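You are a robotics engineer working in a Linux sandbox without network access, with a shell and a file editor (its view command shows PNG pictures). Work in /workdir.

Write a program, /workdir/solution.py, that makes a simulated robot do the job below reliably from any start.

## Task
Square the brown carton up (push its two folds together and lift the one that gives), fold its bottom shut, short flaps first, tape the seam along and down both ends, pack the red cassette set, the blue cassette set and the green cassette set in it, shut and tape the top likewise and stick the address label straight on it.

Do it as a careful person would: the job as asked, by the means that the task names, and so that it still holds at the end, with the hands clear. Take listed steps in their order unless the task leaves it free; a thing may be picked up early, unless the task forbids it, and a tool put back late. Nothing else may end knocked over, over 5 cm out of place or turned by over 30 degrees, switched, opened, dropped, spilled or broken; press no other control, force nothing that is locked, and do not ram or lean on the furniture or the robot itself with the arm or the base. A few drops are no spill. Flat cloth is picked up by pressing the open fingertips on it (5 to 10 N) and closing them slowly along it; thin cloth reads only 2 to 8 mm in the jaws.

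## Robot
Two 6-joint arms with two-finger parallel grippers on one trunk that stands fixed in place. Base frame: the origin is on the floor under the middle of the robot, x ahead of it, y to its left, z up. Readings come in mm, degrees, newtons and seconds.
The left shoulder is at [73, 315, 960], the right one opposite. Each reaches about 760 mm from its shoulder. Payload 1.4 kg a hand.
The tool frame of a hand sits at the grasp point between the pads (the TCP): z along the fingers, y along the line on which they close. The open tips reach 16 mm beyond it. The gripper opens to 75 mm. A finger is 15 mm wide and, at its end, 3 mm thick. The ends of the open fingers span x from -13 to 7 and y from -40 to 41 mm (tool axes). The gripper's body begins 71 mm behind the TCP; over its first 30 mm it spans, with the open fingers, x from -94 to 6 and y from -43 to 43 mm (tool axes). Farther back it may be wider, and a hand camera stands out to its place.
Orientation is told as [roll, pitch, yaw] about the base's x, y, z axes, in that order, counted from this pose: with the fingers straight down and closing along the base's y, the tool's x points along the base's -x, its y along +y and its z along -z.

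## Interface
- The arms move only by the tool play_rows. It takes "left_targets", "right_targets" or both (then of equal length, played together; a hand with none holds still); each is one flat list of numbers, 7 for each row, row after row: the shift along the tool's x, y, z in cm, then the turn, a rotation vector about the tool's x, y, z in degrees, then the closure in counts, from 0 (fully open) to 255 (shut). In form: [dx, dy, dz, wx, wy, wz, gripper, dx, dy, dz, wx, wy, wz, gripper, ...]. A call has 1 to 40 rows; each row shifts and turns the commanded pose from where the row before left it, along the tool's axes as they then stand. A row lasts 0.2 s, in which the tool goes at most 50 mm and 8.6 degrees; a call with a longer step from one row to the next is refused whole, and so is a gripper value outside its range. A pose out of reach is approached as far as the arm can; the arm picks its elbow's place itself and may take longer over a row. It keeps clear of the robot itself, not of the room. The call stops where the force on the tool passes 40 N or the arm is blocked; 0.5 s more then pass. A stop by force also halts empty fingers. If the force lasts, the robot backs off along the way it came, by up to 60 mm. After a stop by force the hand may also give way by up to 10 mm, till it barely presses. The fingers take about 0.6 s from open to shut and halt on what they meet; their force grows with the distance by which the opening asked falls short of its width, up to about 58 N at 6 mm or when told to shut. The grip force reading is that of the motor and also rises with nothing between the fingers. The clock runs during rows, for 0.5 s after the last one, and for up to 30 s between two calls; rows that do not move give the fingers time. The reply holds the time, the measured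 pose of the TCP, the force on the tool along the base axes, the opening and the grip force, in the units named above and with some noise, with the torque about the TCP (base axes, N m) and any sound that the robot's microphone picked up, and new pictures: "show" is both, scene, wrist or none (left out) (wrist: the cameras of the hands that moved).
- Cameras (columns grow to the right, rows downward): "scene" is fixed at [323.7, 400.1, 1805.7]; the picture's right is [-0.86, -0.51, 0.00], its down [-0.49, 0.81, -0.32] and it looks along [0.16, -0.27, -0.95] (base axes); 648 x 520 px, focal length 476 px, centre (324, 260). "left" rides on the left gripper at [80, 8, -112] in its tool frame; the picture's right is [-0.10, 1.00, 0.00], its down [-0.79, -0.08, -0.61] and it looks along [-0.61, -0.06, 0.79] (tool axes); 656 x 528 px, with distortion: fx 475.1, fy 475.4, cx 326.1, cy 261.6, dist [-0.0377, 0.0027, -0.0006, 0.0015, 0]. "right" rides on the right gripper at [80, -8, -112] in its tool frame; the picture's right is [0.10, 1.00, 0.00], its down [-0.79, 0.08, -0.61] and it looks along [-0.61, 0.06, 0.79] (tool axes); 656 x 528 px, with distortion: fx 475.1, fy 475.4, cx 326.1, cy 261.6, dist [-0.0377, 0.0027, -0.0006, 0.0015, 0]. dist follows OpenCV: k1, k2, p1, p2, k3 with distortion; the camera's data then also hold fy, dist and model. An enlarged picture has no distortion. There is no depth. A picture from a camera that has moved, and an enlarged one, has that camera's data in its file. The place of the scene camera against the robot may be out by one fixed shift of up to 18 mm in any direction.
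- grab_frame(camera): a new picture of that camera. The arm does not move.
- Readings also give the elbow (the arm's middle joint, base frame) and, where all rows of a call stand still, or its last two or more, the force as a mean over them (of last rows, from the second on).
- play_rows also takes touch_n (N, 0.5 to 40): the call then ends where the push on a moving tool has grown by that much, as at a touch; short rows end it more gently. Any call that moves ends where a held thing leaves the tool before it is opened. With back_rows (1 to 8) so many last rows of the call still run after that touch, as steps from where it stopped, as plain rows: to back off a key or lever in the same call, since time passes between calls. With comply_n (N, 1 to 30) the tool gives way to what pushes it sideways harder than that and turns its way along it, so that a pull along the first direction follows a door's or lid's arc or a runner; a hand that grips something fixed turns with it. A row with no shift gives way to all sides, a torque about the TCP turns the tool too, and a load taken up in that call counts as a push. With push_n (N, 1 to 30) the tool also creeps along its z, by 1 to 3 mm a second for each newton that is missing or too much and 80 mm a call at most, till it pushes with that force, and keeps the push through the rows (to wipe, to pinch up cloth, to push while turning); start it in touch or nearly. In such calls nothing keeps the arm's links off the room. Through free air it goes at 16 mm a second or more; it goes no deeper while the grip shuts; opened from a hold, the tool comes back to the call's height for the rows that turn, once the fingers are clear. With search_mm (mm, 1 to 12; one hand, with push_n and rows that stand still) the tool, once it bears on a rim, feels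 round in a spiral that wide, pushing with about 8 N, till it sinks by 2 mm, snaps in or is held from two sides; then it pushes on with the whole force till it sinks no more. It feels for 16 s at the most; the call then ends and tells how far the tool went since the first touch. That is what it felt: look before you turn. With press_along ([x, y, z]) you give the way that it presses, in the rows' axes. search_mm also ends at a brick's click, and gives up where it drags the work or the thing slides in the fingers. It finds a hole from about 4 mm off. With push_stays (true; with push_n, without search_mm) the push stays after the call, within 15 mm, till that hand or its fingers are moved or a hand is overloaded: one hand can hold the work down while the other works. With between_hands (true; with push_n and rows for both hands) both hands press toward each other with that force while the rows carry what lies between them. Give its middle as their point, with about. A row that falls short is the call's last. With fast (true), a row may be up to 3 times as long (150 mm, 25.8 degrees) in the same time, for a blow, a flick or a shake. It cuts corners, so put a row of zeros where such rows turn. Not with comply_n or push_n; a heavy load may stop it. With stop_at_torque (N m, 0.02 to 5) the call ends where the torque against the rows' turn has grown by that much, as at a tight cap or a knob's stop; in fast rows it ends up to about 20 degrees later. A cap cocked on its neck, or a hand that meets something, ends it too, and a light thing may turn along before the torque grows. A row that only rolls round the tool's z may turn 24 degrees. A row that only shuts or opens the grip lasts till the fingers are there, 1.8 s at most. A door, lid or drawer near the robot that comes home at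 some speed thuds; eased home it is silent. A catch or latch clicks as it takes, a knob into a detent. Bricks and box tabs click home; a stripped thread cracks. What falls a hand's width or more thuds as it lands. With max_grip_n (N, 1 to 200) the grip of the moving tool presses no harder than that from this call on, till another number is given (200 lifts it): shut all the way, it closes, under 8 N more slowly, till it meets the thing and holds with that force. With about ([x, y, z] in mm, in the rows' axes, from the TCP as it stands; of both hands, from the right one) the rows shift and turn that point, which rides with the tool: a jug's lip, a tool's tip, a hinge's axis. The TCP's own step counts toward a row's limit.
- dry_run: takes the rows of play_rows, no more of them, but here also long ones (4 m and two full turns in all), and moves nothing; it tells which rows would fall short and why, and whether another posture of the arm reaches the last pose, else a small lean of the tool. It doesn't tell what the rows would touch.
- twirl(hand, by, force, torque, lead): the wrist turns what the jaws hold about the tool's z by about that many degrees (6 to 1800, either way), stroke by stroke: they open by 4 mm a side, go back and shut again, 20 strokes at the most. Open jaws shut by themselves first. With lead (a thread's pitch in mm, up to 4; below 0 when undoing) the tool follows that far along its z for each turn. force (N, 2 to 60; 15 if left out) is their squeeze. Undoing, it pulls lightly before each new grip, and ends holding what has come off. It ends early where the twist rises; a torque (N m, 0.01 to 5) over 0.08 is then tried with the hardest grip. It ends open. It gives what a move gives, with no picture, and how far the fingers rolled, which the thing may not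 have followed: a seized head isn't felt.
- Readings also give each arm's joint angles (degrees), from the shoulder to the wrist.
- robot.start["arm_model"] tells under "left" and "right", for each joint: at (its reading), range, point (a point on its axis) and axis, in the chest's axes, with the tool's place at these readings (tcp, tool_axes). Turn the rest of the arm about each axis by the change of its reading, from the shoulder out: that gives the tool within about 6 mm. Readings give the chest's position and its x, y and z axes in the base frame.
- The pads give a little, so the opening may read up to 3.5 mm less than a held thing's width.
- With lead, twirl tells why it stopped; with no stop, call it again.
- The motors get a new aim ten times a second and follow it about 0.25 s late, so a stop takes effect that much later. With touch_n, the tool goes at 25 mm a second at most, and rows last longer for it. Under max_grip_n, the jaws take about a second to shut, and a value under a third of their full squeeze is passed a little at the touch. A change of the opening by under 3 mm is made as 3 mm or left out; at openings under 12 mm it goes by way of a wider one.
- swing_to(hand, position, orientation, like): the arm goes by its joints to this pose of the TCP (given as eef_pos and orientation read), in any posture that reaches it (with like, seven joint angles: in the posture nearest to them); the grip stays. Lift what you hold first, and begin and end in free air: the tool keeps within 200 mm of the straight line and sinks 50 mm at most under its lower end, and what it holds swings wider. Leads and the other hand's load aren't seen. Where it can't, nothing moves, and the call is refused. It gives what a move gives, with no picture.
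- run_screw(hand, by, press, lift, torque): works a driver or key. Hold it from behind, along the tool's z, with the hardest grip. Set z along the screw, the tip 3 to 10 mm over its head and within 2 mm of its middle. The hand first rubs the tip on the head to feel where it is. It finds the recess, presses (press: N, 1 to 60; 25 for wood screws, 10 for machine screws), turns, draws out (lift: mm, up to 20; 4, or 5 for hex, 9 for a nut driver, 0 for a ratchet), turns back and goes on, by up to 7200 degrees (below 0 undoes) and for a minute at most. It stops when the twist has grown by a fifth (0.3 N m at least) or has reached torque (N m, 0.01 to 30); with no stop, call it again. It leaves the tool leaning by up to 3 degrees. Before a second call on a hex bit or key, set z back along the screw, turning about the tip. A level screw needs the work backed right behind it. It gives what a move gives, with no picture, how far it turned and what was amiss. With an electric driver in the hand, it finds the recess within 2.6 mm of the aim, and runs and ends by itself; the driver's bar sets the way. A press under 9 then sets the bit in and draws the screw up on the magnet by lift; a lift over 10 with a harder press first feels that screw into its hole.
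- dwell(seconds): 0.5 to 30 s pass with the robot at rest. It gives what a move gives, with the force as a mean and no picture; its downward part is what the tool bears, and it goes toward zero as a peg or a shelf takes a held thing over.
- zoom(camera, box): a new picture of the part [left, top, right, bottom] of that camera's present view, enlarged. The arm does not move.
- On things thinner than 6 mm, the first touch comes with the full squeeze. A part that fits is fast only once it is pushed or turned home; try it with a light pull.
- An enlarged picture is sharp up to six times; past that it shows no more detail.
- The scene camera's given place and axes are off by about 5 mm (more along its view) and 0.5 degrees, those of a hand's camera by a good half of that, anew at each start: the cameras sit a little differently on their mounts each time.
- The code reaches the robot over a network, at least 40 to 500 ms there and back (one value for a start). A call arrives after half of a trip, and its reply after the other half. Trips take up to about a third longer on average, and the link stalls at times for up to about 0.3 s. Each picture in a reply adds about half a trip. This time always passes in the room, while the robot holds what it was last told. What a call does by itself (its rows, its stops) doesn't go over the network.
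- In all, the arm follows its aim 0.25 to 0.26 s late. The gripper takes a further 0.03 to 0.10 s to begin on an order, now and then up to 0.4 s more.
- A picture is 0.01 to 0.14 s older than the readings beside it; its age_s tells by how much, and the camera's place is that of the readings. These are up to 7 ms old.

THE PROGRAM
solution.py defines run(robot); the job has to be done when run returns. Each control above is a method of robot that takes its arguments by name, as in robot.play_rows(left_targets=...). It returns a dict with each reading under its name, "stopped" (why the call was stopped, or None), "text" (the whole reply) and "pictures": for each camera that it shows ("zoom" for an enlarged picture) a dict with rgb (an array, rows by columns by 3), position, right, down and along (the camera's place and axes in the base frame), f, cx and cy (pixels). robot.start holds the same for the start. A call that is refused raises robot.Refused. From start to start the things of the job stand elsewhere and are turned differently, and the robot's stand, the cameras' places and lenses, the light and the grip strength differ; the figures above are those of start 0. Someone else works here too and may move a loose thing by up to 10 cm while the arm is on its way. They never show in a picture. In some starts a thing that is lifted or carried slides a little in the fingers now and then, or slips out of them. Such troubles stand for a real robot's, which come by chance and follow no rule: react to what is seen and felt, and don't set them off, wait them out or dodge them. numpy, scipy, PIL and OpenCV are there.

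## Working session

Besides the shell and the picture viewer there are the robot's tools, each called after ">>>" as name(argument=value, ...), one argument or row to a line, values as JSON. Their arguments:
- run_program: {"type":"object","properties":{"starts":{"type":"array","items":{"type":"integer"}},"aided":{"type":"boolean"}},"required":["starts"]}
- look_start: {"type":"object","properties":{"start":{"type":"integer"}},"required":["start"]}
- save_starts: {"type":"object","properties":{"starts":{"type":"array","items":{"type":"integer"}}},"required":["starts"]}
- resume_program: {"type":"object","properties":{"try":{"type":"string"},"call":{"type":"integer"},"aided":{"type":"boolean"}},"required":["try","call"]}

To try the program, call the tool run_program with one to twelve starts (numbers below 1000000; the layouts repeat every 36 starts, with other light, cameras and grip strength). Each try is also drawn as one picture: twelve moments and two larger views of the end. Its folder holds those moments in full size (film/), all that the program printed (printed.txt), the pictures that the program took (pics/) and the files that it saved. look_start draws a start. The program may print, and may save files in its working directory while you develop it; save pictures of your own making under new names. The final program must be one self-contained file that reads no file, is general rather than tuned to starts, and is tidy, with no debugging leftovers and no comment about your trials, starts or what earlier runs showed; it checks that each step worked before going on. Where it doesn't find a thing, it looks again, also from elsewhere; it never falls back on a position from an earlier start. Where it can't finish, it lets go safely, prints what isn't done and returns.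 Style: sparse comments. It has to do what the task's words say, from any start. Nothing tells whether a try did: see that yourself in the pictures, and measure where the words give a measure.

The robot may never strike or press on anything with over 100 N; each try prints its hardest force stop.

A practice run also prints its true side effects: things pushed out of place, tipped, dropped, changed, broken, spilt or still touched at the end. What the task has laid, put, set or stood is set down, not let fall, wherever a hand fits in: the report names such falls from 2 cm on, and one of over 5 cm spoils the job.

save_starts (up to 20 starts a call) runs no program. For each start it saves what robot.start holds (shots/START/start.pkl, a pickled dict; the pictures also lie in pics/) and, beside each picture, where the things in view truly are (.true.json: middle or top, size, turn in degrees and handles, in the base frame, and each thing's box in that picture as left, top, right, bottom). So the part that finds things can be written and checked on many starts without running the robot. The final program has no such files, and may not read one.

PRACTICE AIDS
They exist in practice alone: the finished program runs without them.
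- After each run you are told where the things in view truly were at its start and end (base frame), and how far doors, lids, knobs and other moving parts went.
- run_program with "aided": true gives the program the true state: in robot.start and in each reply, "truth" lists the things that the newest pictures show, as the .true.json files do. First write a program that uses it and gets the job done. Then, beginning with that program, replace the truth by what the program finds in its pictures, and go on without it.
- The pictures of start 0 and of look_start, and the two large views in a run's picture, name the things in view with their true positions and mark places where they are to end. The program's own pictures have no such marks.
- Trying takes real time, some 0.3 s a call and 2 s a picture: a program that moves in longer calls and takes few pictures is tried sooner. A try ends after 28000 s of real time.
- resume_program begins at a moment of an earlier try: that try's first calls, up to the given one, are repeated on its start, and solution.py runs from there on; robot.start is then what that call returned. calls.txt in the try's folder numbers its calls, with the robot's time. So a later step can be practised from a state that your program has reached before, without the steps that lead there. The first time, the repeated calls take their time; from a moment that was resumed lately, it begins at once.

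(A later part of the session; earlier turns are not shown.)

```bash
cd /workdir && cat src/kin.py src/space.py src/box.py
```

```text
import itertools

import cv2
import numpy as np
from scipy import linalg, ndimage, sparse
from scipy.optimize import least_squares
from scipy.spatial.transform import Rotation as Rot

X, Y, Z = np.eye(3)
SIDES = ('left', 'right')
OTHER = {'left': 'right', 'right': 'left'}
SIGN = {'left': -1.0, 'right': 1.0}
DOWN = np.diag([-1.0, 1.0, -1.0])
AHEAD = np.array([[0, 0, 1.0], [0, 1, 0], [-1, 0, 0]])
LIMITS = np.array([[-148, 173], [-88, 118], [2, 175], [-88, 88], [2, 178], [-118, 118]], float)
UPPER, FORE, FORE_ANGLE = 264.0, np.hypot(245, 60), np.arctan2(60, 245)
TIP = np.array([0, 0, 16.0])
TABLE = 740.0
STIFFNESS = np.array([360, 400, 400, 14, 13.5, 14])
FLEX = np.array([0, 0.12, 0, 0.42, 0.7, 0.5])
HAND_WEIGHT = 9.0 * Z, np.array([-30, 0, -100.0])
READ_FOOT = {side: np.array([60, -300 * SIGN[side], 960]) for side in SIDES}
FOOT_AXES = Rot.from_euler('y', -0.55, degrees=True).as_matrix()
# The survey corrects these: where each arm's foot truly is, and the error of each joint's reading.
FOOT = dict(READ_FOOT)
ZERO = {side: np.zeros(6) for side in SIDES}


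def vec(*v):
    return np.array(v, float)


def norm(v):
    return np.linalg.norm(v, axis=-1)


def unit(v):
    return np.asarray(v, float) / norm(v)[..., None]


def sin(deg):
    return np.sin(np.radians(deg))


def cos(deg):
    return np.cos(np.radians(deg))


def heading(deg):
    return vec(cos(deg), sin(deg), 0)


def bearing(v):
    return np.degrees(np.arctan2(v[1], v[0]))


def wrap(deg, period=360.0):
    return (deg + period / 2) % period - period / 2


def rot(axis, deg):
    """Rotation matrix, or a stack of them for an array of angles."""
    k = np.cross(np.eye(3), unit(axis))
    deg = np.asarray(deg, float)[..., None, None]
    return np.eye(3) + sin(deg) * k + (1 - cos(deg)) * (k @ k)


def rotvec(R):
    return np.degrees(Rot.from_matrix(R).as_rotvec())


def from_rotvec(w):
    return Rot.from_rotvec(np.radians(w)).as_matrix()


def from_rpy(rpy):
    return Rot.from_euler('xyz', rpy, degrees=True).as_matrix() @ DOWN


def frame(z, y):
    """Tool axes with the fingers along z, closing as nearly as can be along y."""
    z = unit(z)
    y = unit(y - z * (z @ y))
    return np.column_stack([np.cross(y, z), y, z])


def forward(side, q):
    """TCP, tool axes and the (origin, axes) of upper arm, forearm and wrist, for one or many postures."""
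    s, q = SIGN[side], np.moveaxis(np.asarray(q, float), -1, 0)
    R0 = FOOT_AXES @ rot(Z, s * q[0])
    shoulder = FOOT[side] + R0 @ vec(20, 0, 0)
    R1 = R0 @ rot(Y, q[1])
    elbow = shoulder + R1 @ vec(0, 0, UPPER)
    R2 = R1 @ rot(Y, q[2] - 90)
    wrist = elbow + R2 @ vec(245, 0, 60)
    R3 = R2 @ rot(Y, q[3])
    R5 = R3 @ rot(Z, -s * (q[4] - 90)) @ rot(X, s * q[5])
    tcp = wrist + R3 @ vec(74, 0, 0) + R5 @ vec(166.3, 0, -44)
    return tcp, R5 @ AHEAD, ((shoulder, R1), (elbow, R2), (wrist, R3))


def inverse(side, p, R):
    """Joint angles for one or many poses, and the degrees left to the nearest limit."""
    s = SIGN[side]
    x, y, z = np.moveaxis((p - R @ vec(44, 0, 166.3) - FOOT[side]) @ FOOT_AXES, -1, 0)
    azimuth = np.degrees(np.arctan2(y, x))
    M = rot(Z, -azimuth) @ FOOT_AXES.T @ R @ AHEAD.T
    pitch = wrap(np.degrees(np.arctan2(-M[..., 2, 0], M[..., 0, 0])) - 60) + 60
    yaw = np.degrees(np.arcsin(np.clip(M[..., 1, 0], -1, 1)))
    M = rot(Z, -yaw) @ rot(Y, -pitch) @ M
    roll = np.degrees(np.arctan2(M[..., 2, 1], M[..., 1, 1]))
    r, h = np.hypot(x, y) - 20 - 74 * cos(pitch), z + 74 * sin(pitch)
    d = np.hypot(r, h)
    bend = np.arccos(np.clip((d * d - UPPER ** 2 - FORE ** 2) / (2 * UPPER * FORE), -1, 1))
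    lean = np.degrees(np.arctan2(r, h) - np.arctan2(FORE * np.sin(bend), UPPER + FORE * np.cos(bend)))
    elbow = np.degrees(bend + FORE_ANGLE)
    q = np.stack([s * azimuth, lean, elbow, pitch - lean - elbow + 90, 90 - s * yaw, s * roll], -1)
    room = np.minimum(q - ZERO[side] - LIMITS[:, 0], LIMITS[:, 1] + ZERO[side] - q).min(-1)
    return q, np.minimum(room, (UPPER + FORE - d) / 2)


def read_joints(side, p, R):
    """The joints' readings that go with a pose as the robot tells it."""
    return inverse(side, FOOT[side] + FOOT_AXES @ (p - READ_FOOT[side]), FOOT_AXES @ R)[0]


def read_pose(side, q):
    """The pose that the robot tells for these readings of its joints."""
    p, R, _ = forward(side, q)
    return READ_FOOT[side] + (p - FOOT[side]) @ FOOT_AXES, FOOT_AXES.T @ R


def jacobian(side, q):
    """Shift in mm and turn in degrees of the tool for each degree of each joint."""
    p, R, _ = forward(side, np.vstack([q, q + 0.01 * np.eye(6)]))
    return np.hstack([p[1:] - p[0], rotvec(R[1:] @ R[0].T)]).T / 0.01


def torques(side, q, force, at):
    """The joints' torques with which the tool's point at pushes with force."""
    return jacobian(side, q).T @ np.concatenate([np.degrees(force), np.cross(forward(side, q)[1] @ at, force)]) / 1000


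def yielding(side, q, force, at):
    """By how many degrees the soft joints give way under that push."""
    return np.degrees(torques(side, q, force, at) / STIFFNESS)


def droop(side, q, weight=None):
    """What weight bends the joints by beyond their readings."""
    return -FLEX * sum(torques(side, q, *w) for w in (HAND_WEIGHT, weight) if w is not None)


def braced(side, p, R, force, at=TIP):
    """The pose to ask for so that the soft joints hold the tool at (p, R) while its point at pushes with force."""
    q = inverse(side, p, R)[0]
    return forward(side, q + yielding(side, q, force, at))[:2]
# Balls (x, y, z, radius) that cover the arm's links, the hand and one finger.
LINK_BALLS = (
    np.array([(0, 0, z, 42) for z in (70, 135, 200, 264)], float),
    np.array([(x, 0, 60, r) for x, r in ((40, 40), (90, 34), (140, 32), (190, 34), (245, 44))], float),
    np.array([(40, 0, 0, 34), (74, 0, 38, 34), (74, 0, 62, 32)], float))
HAND_BALLS = np.array([(x, y, -78, 14) for x in (-83, -57, -31, -5) for y in (-31, 0, 31)]
                      + [(-85, 0, -102, 14), (-44, 0, -112, 30), (-44, 0, -140, 30), (-44, 0, -168, 34)]
                      + [(x, 0, -126, 9) for x in (5, 25, 45, 65)] + [(88, 0, -123, 21)], float)
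FINGER_BALLS = np.array([(1, 1, 12, 4), (2, 2, -3, 4), (-16, 2, -3, 4), (0, 5, -25, 6), (-16, 5, -25, 6),
                         (-34, 5, -25, 6), (-3, 10, -50, 10), (-27, 10, -50, 10), (-52, 10, -50, 10),
                         (-84, 10, -61, 10)], float)
FINGER_HULL = np.array([(6, 1.5, 14, 1), (-5, 1.5, 14, 1)] + [(x, y, -70, 1) for x in (6, -94) for y in (0, 22)], float)


class Block:
    """A box with its middle, its axes and its full size."""

    def __init__(self, middle, axes, size):
        self.middle, self.size = np.array(middle, float), np.array(size, float)
        self.axes = rot(Z, axes) if np.isscalar(axes) else axes

    def distance(self, points):
        d = np.abs((points - self.middle) @ self.axes) - self.size / 2
        return norm(np.maximum(d, 0)) + np.minimum(d.max(-1), 0)


def place_balls(balls, p, R):
    centres = p[..., None, :] + balls[:, :3] @ np.swapaxes(R, -1, -2)
    return np.concatenate([centres, np.broadcast_to(balls[:, 3:], centres.shape[:-1] + (1,))], -1)


def arm_balls(side, q, width, load=None, tips=True):
    """Balls round the arm in postures q; without tips the finger ends are left out."""
    p, R, links = forward(side, q)
    finger = FINGER_BALLS[0 if tips else 3:] + vec(0, width / 2, 0, 0)
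    hand = [HAND_BALLS, finger, finger * vec(1, -1, 1, 1)] + ([] if load is None else [load])
    parts = [place_balls(b, *link) for b, link in zip(LINK_BALLS, links)]
    return np.concatenate(parts + [place_balls(np.concatenate(hand), p, R)], -2)


def arm_solids(side, q, width, load=None):
    """Groups of balls whose hulls cover the arm, for what it hides from a camera."""
    p, R, links = forward(side, q)
    finger = FINGER_HULL + vec(0, width / 2, 0, 0)
    hand = [HAND_BALLS[:13], HAND_BALLS[13:16], HAND_BALLS[16:], finger, finger * vec(1, -1, 1, 1)] + ([] if load is None else [load])
    return [place_balls(b, *link) for b, link in zip(LINK_BALLS, links)] + [place_balls(b, p, R) for b in hand]


def outline(block, spacing=20.0):
    """Points round a block at its middle height, as balls without size."""
    corners = block.size[:2] / 2 * np.array([(1, 1), (-1, 1), (-1, -1), (1, -1), (1, 1)])
    rim = np.concatenate([np.linspace(p, q, int(norm(q - p) / spacing) + 1, False) for p, q in zip(corners, corners[1:])])
    return np.pad(block.middle + rim @ block.axes[:, :2].T, ((0, 0), (0, 1)))


def gap(balls, blocks):
    """The least distance between the balls and the blocks."""
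    least = np.full(balls.shape[:-2], 1e3)
    for block in blocks:
        least = np.minimum(least, (block.distance(balls[..., :3]) - balls[..., 3]).min(-1))
    return least


def gap_between(a, b):
    """The least distance between two arms; the robot wants more room round the links than round the hands."""
    ra, rb = (c[..., 3] + 9 * (np.arange(c.shape[-2]) < 12) for c in (a, b))
    return (norm(a[..., :, None, :3] - b[..., None, :, :3]) - ra[..., :, None] - rb[..., None, :]).min((-1, -2))


TABLE_TOP = Block((600, 0, TABLE - 50), 0, (1200, 2400, 100))
ROBOT_BODY = [Block((0, 0, 870), 0, (330, 900, 50)), Block((0, 0, 1200), 0, (70, 70, 700)),
              Block((0, 0, 1620), 0, (260, 420, 220))]


def hand(azimuth, tilt, roll=0.0):
    """Tool axes: fingers lean from straight down toward azimuth, then the hand rolls about them."""
    return rot(Z, azimuth) @ rot(Y, -np.asarray(tilt, float)) @ DOWN @ rot(Z, roll)


def hands(azimuths, tilts, rolls):
    return hand(*np.array(list(itertools.product(azimuths, tilts, rolls)), float).T)


def easel(foot, yaw, width=425.0):
    """The leaning leaflet and its stand; foot is the middle of its lower edge, which runs along yaw."""
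    back = np.cross(heading(yaw), Z)
    back *= np.sign(back[0])
    axes = frame(Z * cos(30) + back * sin(30), back)
    return Block(vec(*foot[:2], TABLE) + axes @ vec(0, 60, 140), axes, (width, 125, 325))
LENGTH, WIDTH, DEPTH, FLAP = 200.0, 140.0, 96.0, 72.0
SHORT, LONG = [(0, 1), (0, -1)], [(1, 1), (1, -1)]
FLAPS = SHORT + LONG
CASSETTE = vec(112, 37, 72)


class Carton:
    """The carton: its middle, its axes (along its length, across it, out of the end being worked on),
    the angle between its walls and the angles by which the flaps of that end and of the other are folded in."""

    def __init__(self, middle, axes, shear=90.0, folds=(0, 0, 0, 0), under=(0, 0, 0, 0)):
        self.middle, self.shear = np.array(middle, float), shear
        self.axes = rot(Z, axes) if np.isscalar(axes) else axes
        self.folds, self.under = np.array(folds, float), np.array(under, float)

    def but(self, **changes):
        return Carton(**{**vars(self), **changes})

    def at(self, *local):
        return self.middle + self.axes @ vec(*local)

    def wall(self, flap):
        """The middle of a wall (axis, sign) and its outward normal."""
        (axis, sign), c, s = flap, cos(self.shear), sin(self.shear)
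        out = self.axes @ (Y if axis else vec(s, -c, 0)) * sign
        return self.at(*(vec(c, s, 0) * WIDTH if axis else X * LENGTH) * sign / 2) + 2 * out, out

    def flap_axes(self, flap, angle, end=1):
        """Outward, along the crease and toward the free edge, for a flap folded in by angle."""
        out, up = self.wall(flap)[1], self.axes[:, 2] * end
        crease = np.cross(up, out)
        return rot(crease, -np.asarray(angle, float)) @ np.column_stack([out, crease, up])

    def on_flap(self, flap, angle, radius, along=0.0, off=0.0, end=1):
        hinge = self.wall(flap)[0] + self.axes[:, 2] * (44, 48)[flap[0]] * end
        local = np.stack(np.broadcast_arrays(off, along, radius), -1)[..., None]
        return hinge + (self.flap_axes(flap, angle, end) @ local)[..., 0]

    def flap(self, flap, angle=None, end=1):
        angle = (self.folds if end > 0 else self.under)[FLAPS.index(flap)] if angle is None else angle
        middle = self.on_flap(flap, angle, FLAP / 2, end=end)
        return Block(middle[..., None, :] if np.ndim(angle) else middle, self.flap_axes(flap, angle, end), (3, (134, 196)[flap[0]], FLAP))

    def walls(self):
        return [Block(self.wall(f)[0], self.flap_axes(f, 0), ((3, WIDTH, 88), (3, LENGTH, DEPTH))[f[0]]) for f in FLAPS]

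    def plates(self):
        return self.walls() + [self.flap(f, end=end) for end in (1, -1) for f in FLAPS]

    def body(self, flaps=True):
        """A block round the carton, with or without the flaps of the end being worked on."""
        above, below = (FLAP * max(cos(f.min()), 0.03) for f in (self.folds if flaps else vec(90), self.under))
        size = LENGTH + 8 + WIDTH * abs(cos(self.shear)), WIDTH * sin(self.shear) + 8, DEPTH + above + below
        return Block(self.at(0, 0, (above - below) / 2), self.axes, size)


def lying(x, y, yaw, shear=2.0, lift=0.0):
    """The carton on its front wall, whose middle is at (x, y), with its bottom as the end being worked on."""
    u = heading(yaw)
    middle = vec(x, y, TABLE + lift + 3.7 + WIDTH / 2 * sin(shear)) + u * WIDTH / 2 * cos(shear)
    return Carton(middle, np.column_stack([u, Z, np.cross(u, Z)]), shear)


def cassette(x, y, yaw, lift=0.0):
    return Block((x, y, TABLE + lift + CASSETTE[2] / 2), yaw, CASSETTE)
```

```bash
cd /workdir && cat src/motion.py
```

```text
class Trouble(Exception):
    """A step did not work."""


def glide(a, b, speed=30.0, turn=6.0, about=None, steps=None):
    """Poses along the straight way from pose a to pose b; about is the tool point that goes straight."""
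    about = np.zeros(3) if about is None else about
    w = rotvec(a[1].T @ b[1])
    pa, pb = a[0] + a[1] @ about, b[0] + b[1] @ about
    far = max(np.linalg.norm(pb - pa), np.linalg.norm(b[0] - a[0]))
    n = steps or int(max(1, np.ceil(far / speed), np.ceil(np.linalg.norm(w) / turn)))
    path = []
    for t in np.arange(1, n + 1) / n:
        R = a[1] @ from_rotvec(w * t)
        path.append((pa + (pb - pa) * t - R @ about, R))
    return path


def repeated(Rs, count):
    return np.repeat(Rs[:, None], count, 1)


def counts(width):
    return int(np.clip(255 * (1 - width / 75), 0, 255))


class Arms:
    """Keeps the commanded poses of both hands and plays paths on them."""

    def __init__(self, robot):
        self.robot = robot
        self.reply = robot.start
        self.trim = {s: np.zeros(6) for s in SIDES}
        self.weight = {s: None for s in SIDES}
        self.aim = {s: self.pose(s) for s in SIDES}
        self.command = {s: self.told(s) for s in SIDES}
        self.closure = {s: 0 if self.opening(s) > 70 else 255 for s in SIDES}
        self.load = {s: None for s in SIDES}
        self.random = np.random.default_rng(0)

    def resume(self):
        """Takes the hands' aims from where they are."""
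        self.aim = {s: self.pose(s) for s in SIDES}

    def told(self, side):
        return np.array(self.reply[side + '_eef_pos']), from_rpy(self.reply[side + '_orientation'])

    def joints(self, side):
        """The true angles of the joints."""
        q = read_joints(side, *self.told(side)) + ZERO[side]
        return q + droop(side, q, self.weight[side])

    def pose(self, side):
        return forward(side, self.joints(side))[:2]

    def opening(self, side):
        return self.reply[side + '_opening']

    def force(self, side):
        return np.array(self.reply.get(side + '_mean force', self.reply[side + '_wrist_force']))

    def borne(self, side, p, R, *closure):
        """The pose to ask for so that the hand with its load comes to (p, R)."""
        q = inverse(side, p, R)[0]
        sag = 0 if self.weight[side] is None else yielding(side, q, *self.weight[side])
        return *read_pose(side, q - droop(side, q, self.weight[side]) - ZERO[side] + sag + self.trim[side]), *closure

    def rows(self, side, path):
        p0, R0 = self.command[side]
        rows = []
        for p, R, *closure in path:
            if closure:
                self.closure[side] = closure[0]
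            rows += [*(R0.T @ (p - p0) / 10), *rotvec(R0.T @ R), self.closure[side]]
            p0, R0 = p, R
        return [float(v) for v in rows]

    def refine(self, paths):
        """Splits the steps that are too long for one row."""
        fine, last = {s: [] for s in paths}, dict(self.command)
        for row in zip(*paths.values()):
            steps = max(len(glide(last[s], pose, 48, 8.3)) for s, pose in zip(paths, row))
            for s, pose in zip(paths, row):
                fine[s] += glide(last[s], pose, steps=steps)[:-1] + [pose]
                last[s] = pose
        return fine

    def play(self, paths, **options):
        """Plays {side: poses} together; returns why it stopped early, or None."""
        count = max(len(p) for p in paths.values())
        paths = {s: list(p) + [p[-1] if p else self.aim[s]] * (count - len(p)) for s, p in paths.items()}
        fine = self.refine({s: [self.borne(s, *pose) for pose in p] for s, p in paths.items()})
        for first in range(0, len(next(iter(fine.values()))), 40):
            part = {s: p[first:first + 40] for s, p in fine.items()}
            targets = {s + '_targets': self.rows(s, p) for s, p in part.items()}
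            self.reply = self.robot.play_rows(**targets, **options)
            stopped = self.reply['stopped'] or ('out of reach' in self.reply['text'] and 'out of reach')
            for s, p in part.items():
                self.command[s] = self.told(s) if stopped else p[-1][:2]
                self.aim[s] = self.pose(s) if stopped else paths[s][-1][:2]
            if self.reply['stopped']:
                self.command = {s: self.told(s) for s in SIDES}
            if stopped:
                note('STOP', self.reply['time'], self.reply['text'][-300:].replace('\n', ' '))
                return stopped
        return None

    def level(self, side):
        """In free air: trims the joints until they read as they are meant to."""
        for _ in range(2):
            self.trim[side] = self.trim[side] + self.posture(side) - self.joints(side)
            self.play({side: [self.aim[side]] * 2})

    def move(self, side, p, R=None, speed=30.0, turn=6.0, about=None, rest=0, **options):
        goal = (np.array(p, float), self.aim[side][1] if R is None else R)
        return self.play({side: glide(self.aim[side], goal, speed, turn, about) + [goal] * rest}, **options)

    def shift(self, side, d, **options):
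        return self.move(side, self.aim[side][0] + d, **options)

    def grip(self, side, width, **options):
        self.closure[side] = counts(width)
        self.play({side: [self.aim[side]]}, **options)
        return self.opening(side)

    def hold(self, side, balls, weight=0.0, at=None):
        """Notes what the hand carries: balls round it, and its weight and where that acts, in the tool's axes."""
        self.load[side], self.weight[side] = balls, (Z * weight, at) if weight else None

    def posture(self, side):
        return inverse(side, *self.aim[side])[0]

    def width(self, side):
        return max(self.opening(side), 75 * (1 - self.closure[side] / 255))

    def balls(self, side):
        return arm_balls(side, self.posture(side), self.width(side), self.load[side])

    def clearance(self, side, q, blocks, other=True):
        balls = arm_balls(side, q, self.width(side), self.load[side])
        clear = np.minimum(gap(balls, blocks), gap(balls[..., 4:, :], ROBOT_BODY))
        return np.minimum(clear, gap_between(balls, self.balls(OTHER[side]))) if other else clear

    def route(self, side, goal, blocks, margin=25.0):
        """Postures from here to the goal between which the joints can turn evenly without a knock."""
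        start = self.posture(side)
        ends = np.clip(self.clearance(side, np.array([start, goal]), blocks) - 3, -50, margin)
        tcp = forward(side, np.array([start, goal]))[0]

        def free(a, b):
            q = np.linspace(a, b, int(np.abs(a - b).max() / 2.5) + 2)
            p = forward(side, q)[0]
            need = np.minimum(margin, (ends + 0.2 * norm(p[:, None] - tcp)).min(-1))
            return (self.clearance(side, q, blocks) >= need).all()

        if free(start, goal):
            return [start, goal]
        trees = [[start]], [[goal]]
        for pose, tree in zip((self.aim[side], forward(side, goal)), trees):
            for d in (Z * 60, Z * 150, pose[1][:, 2] * -80, pose[1][:, 2] * -80 + Z * 80):
                q, room = inverse(side, pose[0] + d, pose[1])
                if room > 1 and free(tree[0][0], q):
                    tree.append([tree[0][0], q])
        pairs = sorted(itertools.product(*trees), key=lambda t: len(t[0]) + len(t[1]))
        for a, b in pairs:
            if free(a[-1], b[-1]):
                return a + b[::-1]
        for attempt in range(400):
            q = (start + goal) / 2 + vec(0, -20, -10, 0, 0, 0) + self.random.normal(0, 12 + attempt / 10, 6)
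            q = np.clip(q, LIMITS[:, 0] + 8, LIMITS[:, 1] - 8)
            q[2] = max(q[2], 35)
            if self.clearance(side, q, blocks) < margin or norm(inverse(side, *forward(side, q)[:2])[0] - q) > 1:
                continue
            reached = []
            for tree in trees:
                branch = next((b for b in tree[:12] if free(b[-1], q)), None)
                if branch is not None:
                    reached.append(branch)
                    tree.append(branch + [q])
            if len(reached) == 2:
                return reached[0] + [q] + reached[1][::-1]
        raise Trouble(f'no free way for the {side} arm')

    def travel_path(self, side, p, R, blocks, speed=42.0, turn=7.5, margin=25.0):
        goal, room = inverse(side, np.array(p, float), R)
        if room < 0 or self.clearance(side, goal, blocks) < -3:
            raise Trouble(f'the {side} arm cannot get to its place')
        stops = self.route(side, goal, blocks, margin)
        q = np.concatenate([np.linspace(a, b, 60) for a, b in zip(stops, stops[1:])])
        ps, Rs, _ = forward(side, q)
        cost = np.maximum.reduce([norm(np.diff(ps, axis=0)) / speed, np.abs(np.diff(q, axis=0)).max(-1) / 12,
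                                  norm(rotvec(np.swapaxes(Rs[:-1], 1, 2) @ Rs[1:])) / turn])
        cost = np.concatenate([[0], np.cumsum(cost + 1e-6)])
        at = np.linspace(0, cost[-1], int(cost[-1]) + 2)[1:]
        at = np.insert(at, -1, at[-1] - 0.3 * at[0])
        return list(zip(*forward(side, np.column_stack([np.interp(at, cost, j) for j in q.T]))[:2]))

    def travel(self, side, p, R, blocks, speed=42.0, turn=7.5, margin=25.0, **options):
        return self.play({side: self.travel_path(side, p, R, blocks, speed, turn, margin)}, **options)

    def reach(self, side, p, R, blocks):
        """Travels to a pose, with the other arm parked if it is in the way."""
        try:
            path = self.travel_path(side, p, R, blocks)
        except Trouble:
            self.park(OTHER[side], blocks)
            path = self.travel_path(side, p, R, blocks)
        return self.play({side: path})

    def score(self, side, p, R, width, blocks, touched=(), other=True, load=None):
        """How good paths (last but one axis of p) are: joint room and clearance, capped where ample."""
        q, room = inverse(side, p, R)
        score = np.minimum(room.min(-1), 15) - 30 * (np.abs(np.diff(q, axis=-2)) > 120).any((-1, -2))
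        for part in np.array_split(np.flatnonzero(score > 0), 1 + room.size // 400):
            balls = arm_balls(side, q[part], width, load)
            clear = np.minimum(gap(balls, blocks), gap(balls[..., 4:, :], ROBOT_BODY))
            clear = np.minimum(clear, gap(arm_balls(side, q[part], width, tips=False), touched) + 6)
            if other:
                clear = np.minimum(clear, gap_between(balls, self.balls(OTHER[side])) - 4)
            score[part] = np.minimum(score[part], clear.min(-1) * 0.75)
        return score

    def pair(self, plans, widths=(0, 0), count=30):
        """Of each hand's (scores, positions, axes), the best two paths on which the arms stay apart, and their score."""
        tops = [np.argsort(-plans[s][0])[:count] for s in SIDES]
        left, right = (arm_balls(s, inverse(s, *(x[top, ::-max(1, x.shape[1] // 5)] for x in plans[s][1:]))[0], width)
                       for s, top, width in zip(SIDES, tops, widths))
        apart = np.array([gap_between(balls, right).min(-1) for balls in left])
        scores = [plans[s][0][top] for s, top in zip(SIDES, tops)]
        total = np.minimum(np.minimum.outer(*scores), (apart - 6) / 2)
        best = np.unravel_index(np.argmax(total + 0.05 * np.add.outer(*scores)), total.shape)
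        return total[best], {s: (plans[s][1][top[i]], plans[s][2][top[i]]) for s, top, i in zip(SIDES, tops, best)}

    def lag(self, side, at=TIP):
        (p, R), (aim, axes) = self.pose(side), self.aim[side]
        return aim + axes @ at - p - R @ at

    def feel(self, side, way, far, step=5.0, at=TIP):
        """Creeps along way until the tool's point at stays behind; returns where that point is, or None."""
        free = self.lag(side, at) @ way
        for _ in range(int(np.ceil(far / step))):
            self.shift(side, way * step, speed=step / 2)
            if self.reply['stopped'] or self.lag(side, at) @ way - free > 2.5:
                p, R = self.pose(side)
                return p + R @ at
        return None

    def park(self, side, blocks):
        self.travel(side, *forward(side, vec(-40, -5, 88, 75, 90, 0))[:2], blocks)

    def point(self, side, at=TIP):
        p, R = self.pose(side)
        return p + R @ at

    def settle(self, side, goal, at=TIP, within=0.8, mask=1.0):
        """Corrects the command until the tool's point at reads as goal."""
        for _ in range(4):
            miss = (goal - self.point(side, at)) * mask
            if norm(miss) < within:
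                break
            self.shift(side, miss * min(1.0, 8 / norm(miss)), speed=4)

    def travel_both(self, goals, blocks):
        """Brings both hands to their goals, one after the other, in an order that leaves room."""
        for first in (*SIDES, None):
            if first is None:
                first = 'left'
                self.park('right', blocks)
            home = self.aim[first]
            try:
                path = self.travel_path(first, *goals[first], blocks)
                self.aim[first] = goals[first]
                self.travel_path(OTHER[first], *goals[OTHER[first]], blocks)
            except Trouble:
                continue
            finally:
                self.aim[first] = home
            self.play({first: path})
            return self.travel(OTHER[first], *goals[OTHER[first]], blocks)
        raise Trouble('the arms cannot both get to their places')
```

```bash
cd /workdir && cat src/cam.py src/calib.py src/see.py
```

```text
# Hue, half its width, least and most saturation, least and most brightness, all against the table's grey.
COLOURS = {'red': (-8, 17, 0.25, 9, -2.2, 9), 'green': (-143, 25, 0.2, 9, -1.8, 9), 'blue': (120, 25, 0.25, 9, -1.6, 9),
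           'card': (-58, 13, 0.22, 0.75, -1.4, 9), 'tape': (-66, 12, 0.68, 9, -1.7, 9),
           'dark': (0, 999, -9, 0.35, -9, -0.7), 'paper': (0, 999, -9, 0.2, -0.3, 9)}


def within(x, low, high, soft):
    return np.clip(np.minimum(x - low, high - x) / soft + 0.5, 0, 1)


class View:
    """A picture without distortion and the camera that took it."""

    def __init__(self, picture, source):
        self.source, self.rgb = source, np.ascontiguousarray(picture['rgb'])
        self.K = np.array([[picture['f'], 0, picture['cx'] - 0.5],
                           [0, picture.get('fy', picture['f']), picture['cy'] - 0.5], [0, 0, 1]])
        if picture.get('dist') is not None:
            self.rgb = cv2.undistort(self.rgb, self.K, np.array(picture['dist'], float))
        self.p = np.array(picture['position'], float)
        self.R = Rot.from_matrix(np.column_stack([picture[k] for k in ('right', 'down', 'along')])).as_matrix()

    def reset(self, white):
        self.free = np.pad(np.ones(np.subtract(self.rgb.shape[:2], 8), np.float32), 4)
        self.white, self.masks = white, {}

    def project(self, points):
        d = (np.asarray(points, float) - self.p) @ self.R
        return d[..., :2] / np.maximum(d[..., 2:], 1e-3) * self.K.diagonal()[:2] + self.K[:2, 2]

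    def rays(self, pixels):
        xy = (np.asarray(pixels, float) - self.K[:2, 2]) / self.K.diagonal()[:2]
        return np.concatenate([xy, np.ones_like(xy[..., :1])], -1) @ self.R.T

    def sample(self, image, points):
        """The image's values at a grid of points in space; zero outside the picture."""
        return cv2.remap(image, np.clip(self.project(points), -9, 9999).astype(np.float32), None, cv2.INTER_LINEAR)

    def hide(self, balls):
        """Marks the part of the picture that a solid round these balls covers."""
        balls = balls[(balls[:, :3] - self.p) @ self.R[:, 2] > balls[:, 3] / 2 + 8]
        if len(balls):
            ring = rot(Z, np.arange(0, 360, 30)) @ X @ self.R.T
            pixels = self.project(balls[:, None, :3] + ring * (balls[:, 3:, None] * 1.1 + 2)).reshape(-1, 2)
            cv2.fillConvexPoly(self.free, cv2.convexHull(np.clip(pixels, -2e4, 2e4).astype(np.int32)), 0)

    def tones(self):
        return np.log((cv2.GaussianBlur(self.rgb.astype(np.float32), (0, 0), 0.8) + 8) / (self.white + 8).astype(np.float32))

    def mask(self, colour):
        """How well each pixel has that colour, from 0 to 1."""
        if colour not in self.masks:
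            r, g, b = np.moveaxis(self.tones(), -1, 0)
            hue, width, pale, rich, dim, bright = COLOURS[colour]
            self.masks[colour] = (within(wrap(np.degrees(np.arctan2(b - g, r - g)) - hue), -width, width, 8)
                                  * within(np.hypot(r - g, b - g), pale, rich, 0.12) * within(g, dim, bright, 0.3))
        return self.masks[colour]
def features(view):
    """Rays in the camera's axes, pixels and descriptors of the marks on bright things."""
    grey = cv2.cvtColor(view.rgb, cv2.COLOR_RGB2GRAY)
    bright = ndimage.maximum_filter(grey, 9) > 0.55 * np.percentile(grey, 97)
    keys, codes = cv2.SIFT_create(1500, contrastThreshold=0.02).detectAndCompute(grey, bright.astype(np.uint8))
    pixels = np.array([k.pt for k in keys]).reshape(-1, 2) - 0.25
    codes = np.sqrt(codes / codes.sum(1, keepdims=True)) if keys else np.zeros((0, 128))
    return unit(view.rays(pixels)) @ view.R, pixels, codes


def matches(a, b, marks_a, marks_b):
    """Index pairs of the marks on one flat thing that views a and b share."""
    (rays_a, pixels_a, codes_a), (rays_b, pixels_b, codes_b) = marks_a, marks_b
    if min(len(codes_a), len(codes_b)) < 15 or norm(a.p - b.p) < 30:
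        return np.zeros((0, 2), int)
    apart = np.sqrt(np.maximum(2 - 2 * codes_a @ codes_b.T, 0))
    i, j, nearest = np.arange(len(apart)), apart.argmin(1), np.partition(apart, 1, 1)
    wa, wb = rays_a @ a.R.T, rays_b[j] @ b.R.T
    skew = np.abs(np.cross(wa, wb) @ (b.p - a.p)) / np.maximum(*(norm(np.cross(w, b.p - a.p)) for w in (wa, wb)))
    keep = (nearest[:, 0] < 0.8 * nearest[:, 1]) & (apart.argmin(0)[j] == i) & (skew < 0.2) & (norm(pixels_a - pixels_b[j]) > 4)
    pairs = np.column_stack([i, j])[keep]
    if len(pairs) >= 15:
        pairs = pairs[cv2.findHomography(pixels_a[pairs[:, 0]], pixels_b[pairs[:, 1]], cv2.RANSAC, 1.5)[1].ravel() > 0]
    return pairs if len(pairs) >= 12 else pairs[:0]


def tracks(views, cameras, least=3):
    """For each mark that several cameras saw, its ray from each of them, or zeros."""
    marks = [features(v) for v in views]
    first = np.cumsum([0] + [len(m[0]) for m in marks])
    links = np.concatenate([matches(views[i], views[j], marks[i], marks[j]) + first[[i, j]]
                            for i, j in itertools.combinations(range(len(views)), 2)])
    graph = sparse.coo_matrix((np.ones(len(links)), links.T), (first[-1], first[-1]))
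    count, track = sparse.csgraph.connected_components(graph, directed=False)
    rays = np.zeros((count, max(cameras) + 1, 3))
    rays[track, np.repeat(cameras, np.diff(first))] = np.concatenate([m[0] for m in marks])
    return rays[rays.any(-1).sum(1) >= least]


def intersect(p, R, rays, trust):
    """The points where the tracks' rays meet, and the projections across those rays."""
    w = (R @ rays[..., None])[..., 0]
    across = np.eye(3) - w[..., None] * w[..., None, :]
    weighted = trust[..., None, None] * across
    spread = np.linalg.inv(weighted.sum(1) + 1e-9 * np.eye(3))
    return (spread @ (weighted @ p[..., None]).sum(1))[..., 0], spread, w, across


def adjust(place, sigma, rays):
    """Bundle adjustment: the values, each within its sigma, for which the cameras place(values) agree."""
    seen = rays.any(-1)
    values, trust = np.zeros(len(sigma)), seen * 1.0
    for scale in np.r_[np.geomspace(60, 0.6, 14), 0.6, 0.6] / 475:
        p, R = place(values)
        for _ in range(2):
            points = intersect(p, R, rays, trust)[0]
            depth = np.maximum(norm(points[:, None] - p), 100)
            miss = norm((points[:, None] - p) / depth[..., None] - (R @ rays[..., None])[..., 0])
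            trust = seen / (1 + (miss / scale) ** 2) ** 2 / (depth * max(scale / 8, 0.4 / 475)) ** 2
        points, spread, w, across = intersect(p, R, rays, trust)
        J = np.concatenate([-across, np.radians(depth)[..., None, None] * np.cross(np.eye(3), w[..., None, :])], -1)
        weighted = trust[..., None, None] * np.swapaxes(J, -1, -2)
        slope = (weighted @ (points[:, None] - p)[..., None]).sum(0).ravel()
        coupled = weighted.reshape(len(rays), -1, 3)
        H = linalg.block_diag(*(weighted @ J).sum(0)) - np.tensordot(coupled @ spread, coupled, ([0, 2], [0, 2]))
        moved = (place(values + 1e-3 * step) for step in np.diag(sigma))
        G = np.array([np.hstack([q - p, rotvec(Q @ np.swapaxes(R, 1, 2))]).ravel() / 1e-3 for q, Q in moved])
        values = values - sigma * np.linalg.solve(G @ H @ G.T + np.eye(len(sigma)), G @ slope + values / sigma)
    return values, points, seen & (miss < 1 / 475)


def calibrate(scenes, views):
    """Finds the errors of the joints, the feet and the cameras' mounts from marks seen in many postures.

    Returns them by camera, the marks' places and how many marks each camera had a share in."""
    rays = tracks(scenes + views, [0] * len(scenes) + list(range(1, len(views) + 1)))
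    groups = {s: [i for i, v in enumerate(views) if v.source == s] for s in SIDES}
    q, offsets, turns = (np.array(x) for x in zip(*[(v.arms[v.source][0], *v.mount) for v in views]))

    def place(values):
        p, R = np.zeros((len(views) + 1, 3)), np.zeros((len(views) + 1, 3, 3))
        p[0], R[0] = scenes[0].mount[0] + values[:3], scenes[0].mount[1] @ from_rotvec(values[3:6])
        for (side, group), e in zip(groups.items(), values[6:36].reshape(2, 15)):
            tcp, axes, _ = forward(side, q[group] + e[6:12])
            own = values[36:].reshape(-1, 6)[group]
            p[1:][group] = tcp + e[12:] + (axes @ (offsets[group] + e[:3])[..., None])[..., 0] + own[:, :3]
            R[1:][group] = axes @ turns[group] @ from_rotvec(e[3:6] + own[:, 3:])
        return p, R

    arm = np.repeat((2.5, 0.3, 0.5, 2.5, 5), 3)
    sigma = np.r_[np.repeat((10, 0.5), 3), arm, arm, np.tile(np.repeat((0.8, 0.12), 3), len(views))]
    values, points, used = adjust(place, sigma, rays)
    errors = dict(zip(('scene', *SIDES), np.split(values[:36], (6, 21))))
    return errors, points[used.sum(1) >= 3], used.sum(0)


def rough_middle(views, guess):
    """Where the marks that stand high over the table lie, as far as uncorrected cameras tell."""
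    rays = tracks(views, range(len(views)), 2)
    points = intersect(np.array([v.p for v in views]), np.array([v.R for v in views]), rays, rays.any(-1) * 1.0)[0]
    points = points[(np.abs(points - guess) < (300, 500, 170)).all(1)]
    return vec(*np.percentile(points, (15, 85), 0).mean(0)[:2], guess[2]) if len(points) > 20 else guess
def first_hit(eye, points, blocks, shrink=0.0):
    """How far along the way from the eye to each point the first block lies, as a fraction."""
    first = np.full(points.shape[:-1], np.inf)
    for block in blocks:
        half = np.maximum(block.size / 2 - shrink, 0.01)
        start, way = (eye - block.middle) @ block.axes, (points - eye) @ block.axes + 1e-9
        a, b = (-half - start) / way, (half - start) / way
        enter = np.minimum(a, b).max(-1)
        first = np.minimum(first, np.where((enter < np.maximum(a, b).min(-1)) & (enter > 0), enter, np.inf))
    return first


def edge_samples(blocks, spacing):
    """Points along the blocks' edges: the block, the edge's axis and the place in units of the block's size."""
    rows = []
    for (b, block), axis in itertools.product(enumerate(blocks), range(3)):
        count = int(block.size[axis] / spacing)
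        corners = itertools.product((-0.5, 0.5) if block.size[0] > 5 else (0,), (-0.5, 0.5))
        for t, corner in itertools.product(range(count), corners):
            rows.append((b, axis, *np.insert(corner, axis, (t + 0.5) / count - 0.5)))
    rows = np.array(rows)
    return rows[:, 0].astype(int), rows[:, 1].astype(int), rows[:, 2:]


def edge_points(blocks, samples):
    which, axis, place = samples
    middles, axes, sizes = (np.array([getattr(b, k) for b in blocks])[which] for k in ('middle', 'axes', 'size'))
    return middles + (axes @ (place * sizes)[..., None])[..., 0], axes[np.arange(len(which)), :, axis]


def facing(block, eye):
    """Of a thin plate, whose rims look dark, only the face that is turned to the eye."""
    if block.size[0] > 5:
        return block
    normal = block.axes[:, 0] * np.sign((eye - block.middle) @ block.axes[:, 0])
    return Block(block.middle + normal * block.size[0] / 2, block.axes, block.size * vec(0, 1, 1))


def edge_evidence(view, blocks, samples, colour, others, offsets):
    """For the edge points in sight: their indices, normals, whether they are on the outline, and how much
    the picture looks like their edge at each offset along the normal."""
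    blocks = [facing(b, view.p) for b in blocks]
    points, ways = edge_points(blocks, samples)
    sight = points - view.p
    seen = (first_hit(view.p, points, blocks + others, 0.6) > 1) & (np.abs((unit(sight) * ways).sum(-1)) < 0.95)
    seen = np.flatnonzero(seen & (view.sample(view.free, points[None])[0] > 0.9))
    if not len(seen):
        return seen, np.zeros((0, 3)), np.zeros(0, bool), np.zeros((0, len(offsets)))
    points, normals = points[seen], unit(np.cross(sight, ways)[seen])
    pixel = norm(sight[seen])[:, None, None] / view.K[0, 0] * normals[:, None]
    line = points[:, None] + offsets[:, None] * normals[:, None]
    tones = view.tones()
    step = sum(view.sample(tones, line + pixel + ways[seen, None] * t) - view.sample(tones, line - pixel + ways[seen, None] * t)
               for t in (-1.5, 0, 1.5)) / 3
    strength = norm(step) + 2 * norm(step - step.mean(-1, keepdims=True))
    body = [np.isfinite(first_hit(view.p, points + s * 1.5 * normals, blocks))[:, None] for s in (-1, 1)]
    shown = [view.sample(view.mask(colour), line + s * 2.5 * pixel) for s in (-1, 1)]
    gate = np.prod([np.where(b, m, 1 - 0.6 * m) for b, m in zip(body, shown)], 0) * np.where(body[0] & body[1], 0.6, 1)
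    return seen, normals, (body[0] ^ body[1])[:, 0], strength / (strength + 0.3) * gate * view.sample(view.free, line)


def fit(shape, guess, sigma, views, colour, others=(), spacing=7.0):
    """The values near guess for which the edges of the blocks shape(values) lie on edges in the views.

    Also returns the share of the outline that the pictures bear out and the length of it in sight."""
    guess, sigma, random = np.array(guess, float), np.array(sigma, float), np.random.default_rng(0)
    samples, values = edge_samples(shape(guess), spacing), guess
    for spread in (1, 0.5, 0.2, 0.06):
        blocks = shape(values)
        points = edge_points(blocks, samples)[0]
        moves = np.array([edge_points(shape(values + 0.01 * s), samples)[0] - points for s in np.diag(sigma)]) * 100
        reach = 2 + 2 * spread * np.percentile(norm(norm(moves).T), 90)
        offsets = np.linspace(-reach, reach, 101)
        parts = [edge_evidence(v, blocks, samples, colour, list(others), offsets) for v in views]
        seen, normals, outline, evidence = map(np.concatenate, zip(*parts))
        if outline.sum() < 5:
            return guess, 0.0, 0.0
        slopes, rows = (moves[:, seen] * normals).sum(-1) * 50 / reach, np.arange(len(seen))
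        best, scatter = np.zeros(len(guess)), np.full(len(guess), float(spread))
        for width in (9, 7, 5, 3, 2, 1):
            smooth = ndimage.uniform_filter1d(ndimage.maximum_filter1d(evidence, width), width + 1 - width % 2)
            trials = best + scatter * random.normal(size=(300, len(guess)))
            score = smooth[rows, np.clip(np.rint(trials @ slopes).astype(int) + 50, 0, 100)].sum(1)
            elite = trials[np.argsort(norm(trials + (values - guess) / sigma) ** 2 * 0.5 - score)[:20]]
            best, scatter = elite.mean(0), elite.std(0) * 1.2 + 0.03 * spread
        values = values + best * sigma
    found = ndimage.maximum_filter1d(evidence, int(150 / reach) | 1)[rows, np.clip(np.rint(best @ slopes).astype(int) + 50, 0, 100)]
    return values, (found[outline] > 0.3).mean(), outline.sum() * spacing


CELL = 5.0
GROUND = np.stack(np.meshgrid(np.arange(150, 880, CELL), np.arange(-850, 800, CELL), [TABLE], indexing='ij'), -1)[:, :, 0]


def plan_of(views, colour, height, others=()):
    """For each cell of the table, how well the views agree on that colour at that height; nan where none sees it."""
    points, total, count = GROUND + Z * height, 0, 0
    for view in views:
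        free = (view.sample(view.free, points) > 0.9) & (first_hit(view.p, points, others) > 1)
        total, count = total + free * view.sample(view.mask(colour), points), count + free
    return total / np.where(count, count, np.nan)


def patch(yaw, size, offset=(0, 0), rim=15.0):
    """A template for plans: a rectangle against its surround."""
    half = np.ceil((norm(vec(*size)) / 2 + norm(vec(*offset)) + rim) / CELL)
    cells = np.stack(np.meshgrid(*[np.arange(-half, half + 1) * CELL] * 2, indexing='ij'), -1) @ rot(Z, yaw)[:2, :2]
    beyond = (np.abs(cells - offset) - np.divide(size, 2)).max(-1)
    inner, outer = beyond < 0, (beyond > 0) & (beyond < rim)
    return inner / inner.sum() - 0.7 * outer / outer.sum()


def locate(layers, period=180, count=3, least=0.2):
    """The few (x, y, yaw) at which the layers, each a plan with a patch's size and offset, match best."""
    yaws, found = np.arange(0, period, 5), []
    scores = np.array([sum(cv2.filter2D(np.nan_to_num(plan, nan=0.15), -1, patch(yaw, *form)) for plan, *form in layers) for yaw in yaws])
    while len(found) < count and scores.max() > least * len(layers):
        k, i, j = np.unravel_index(np.argmax(scores), scores.shape)
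        found.append(vec(*GROUND[i, j, :2], wrap(yaws[k])))
        scores[np.abs(wrap(yaws - yaws[k], period)) < 30, max(i - 3, 0):i + 4, max(j - 3, 0):j + 4] = 0
    return found


def best_fit(shape, guesses, *details, least=0.55):
    """Of the fits from several guesses, the values that the pictures bear out best; None if they bear out none."""
    values, best = None, least
    for guess in guesses:
        found, support, _ = fit(shape, guess, *details)
        if support > best:
            values, best = found, support
        if best > 0.85:
            break
    return values
```

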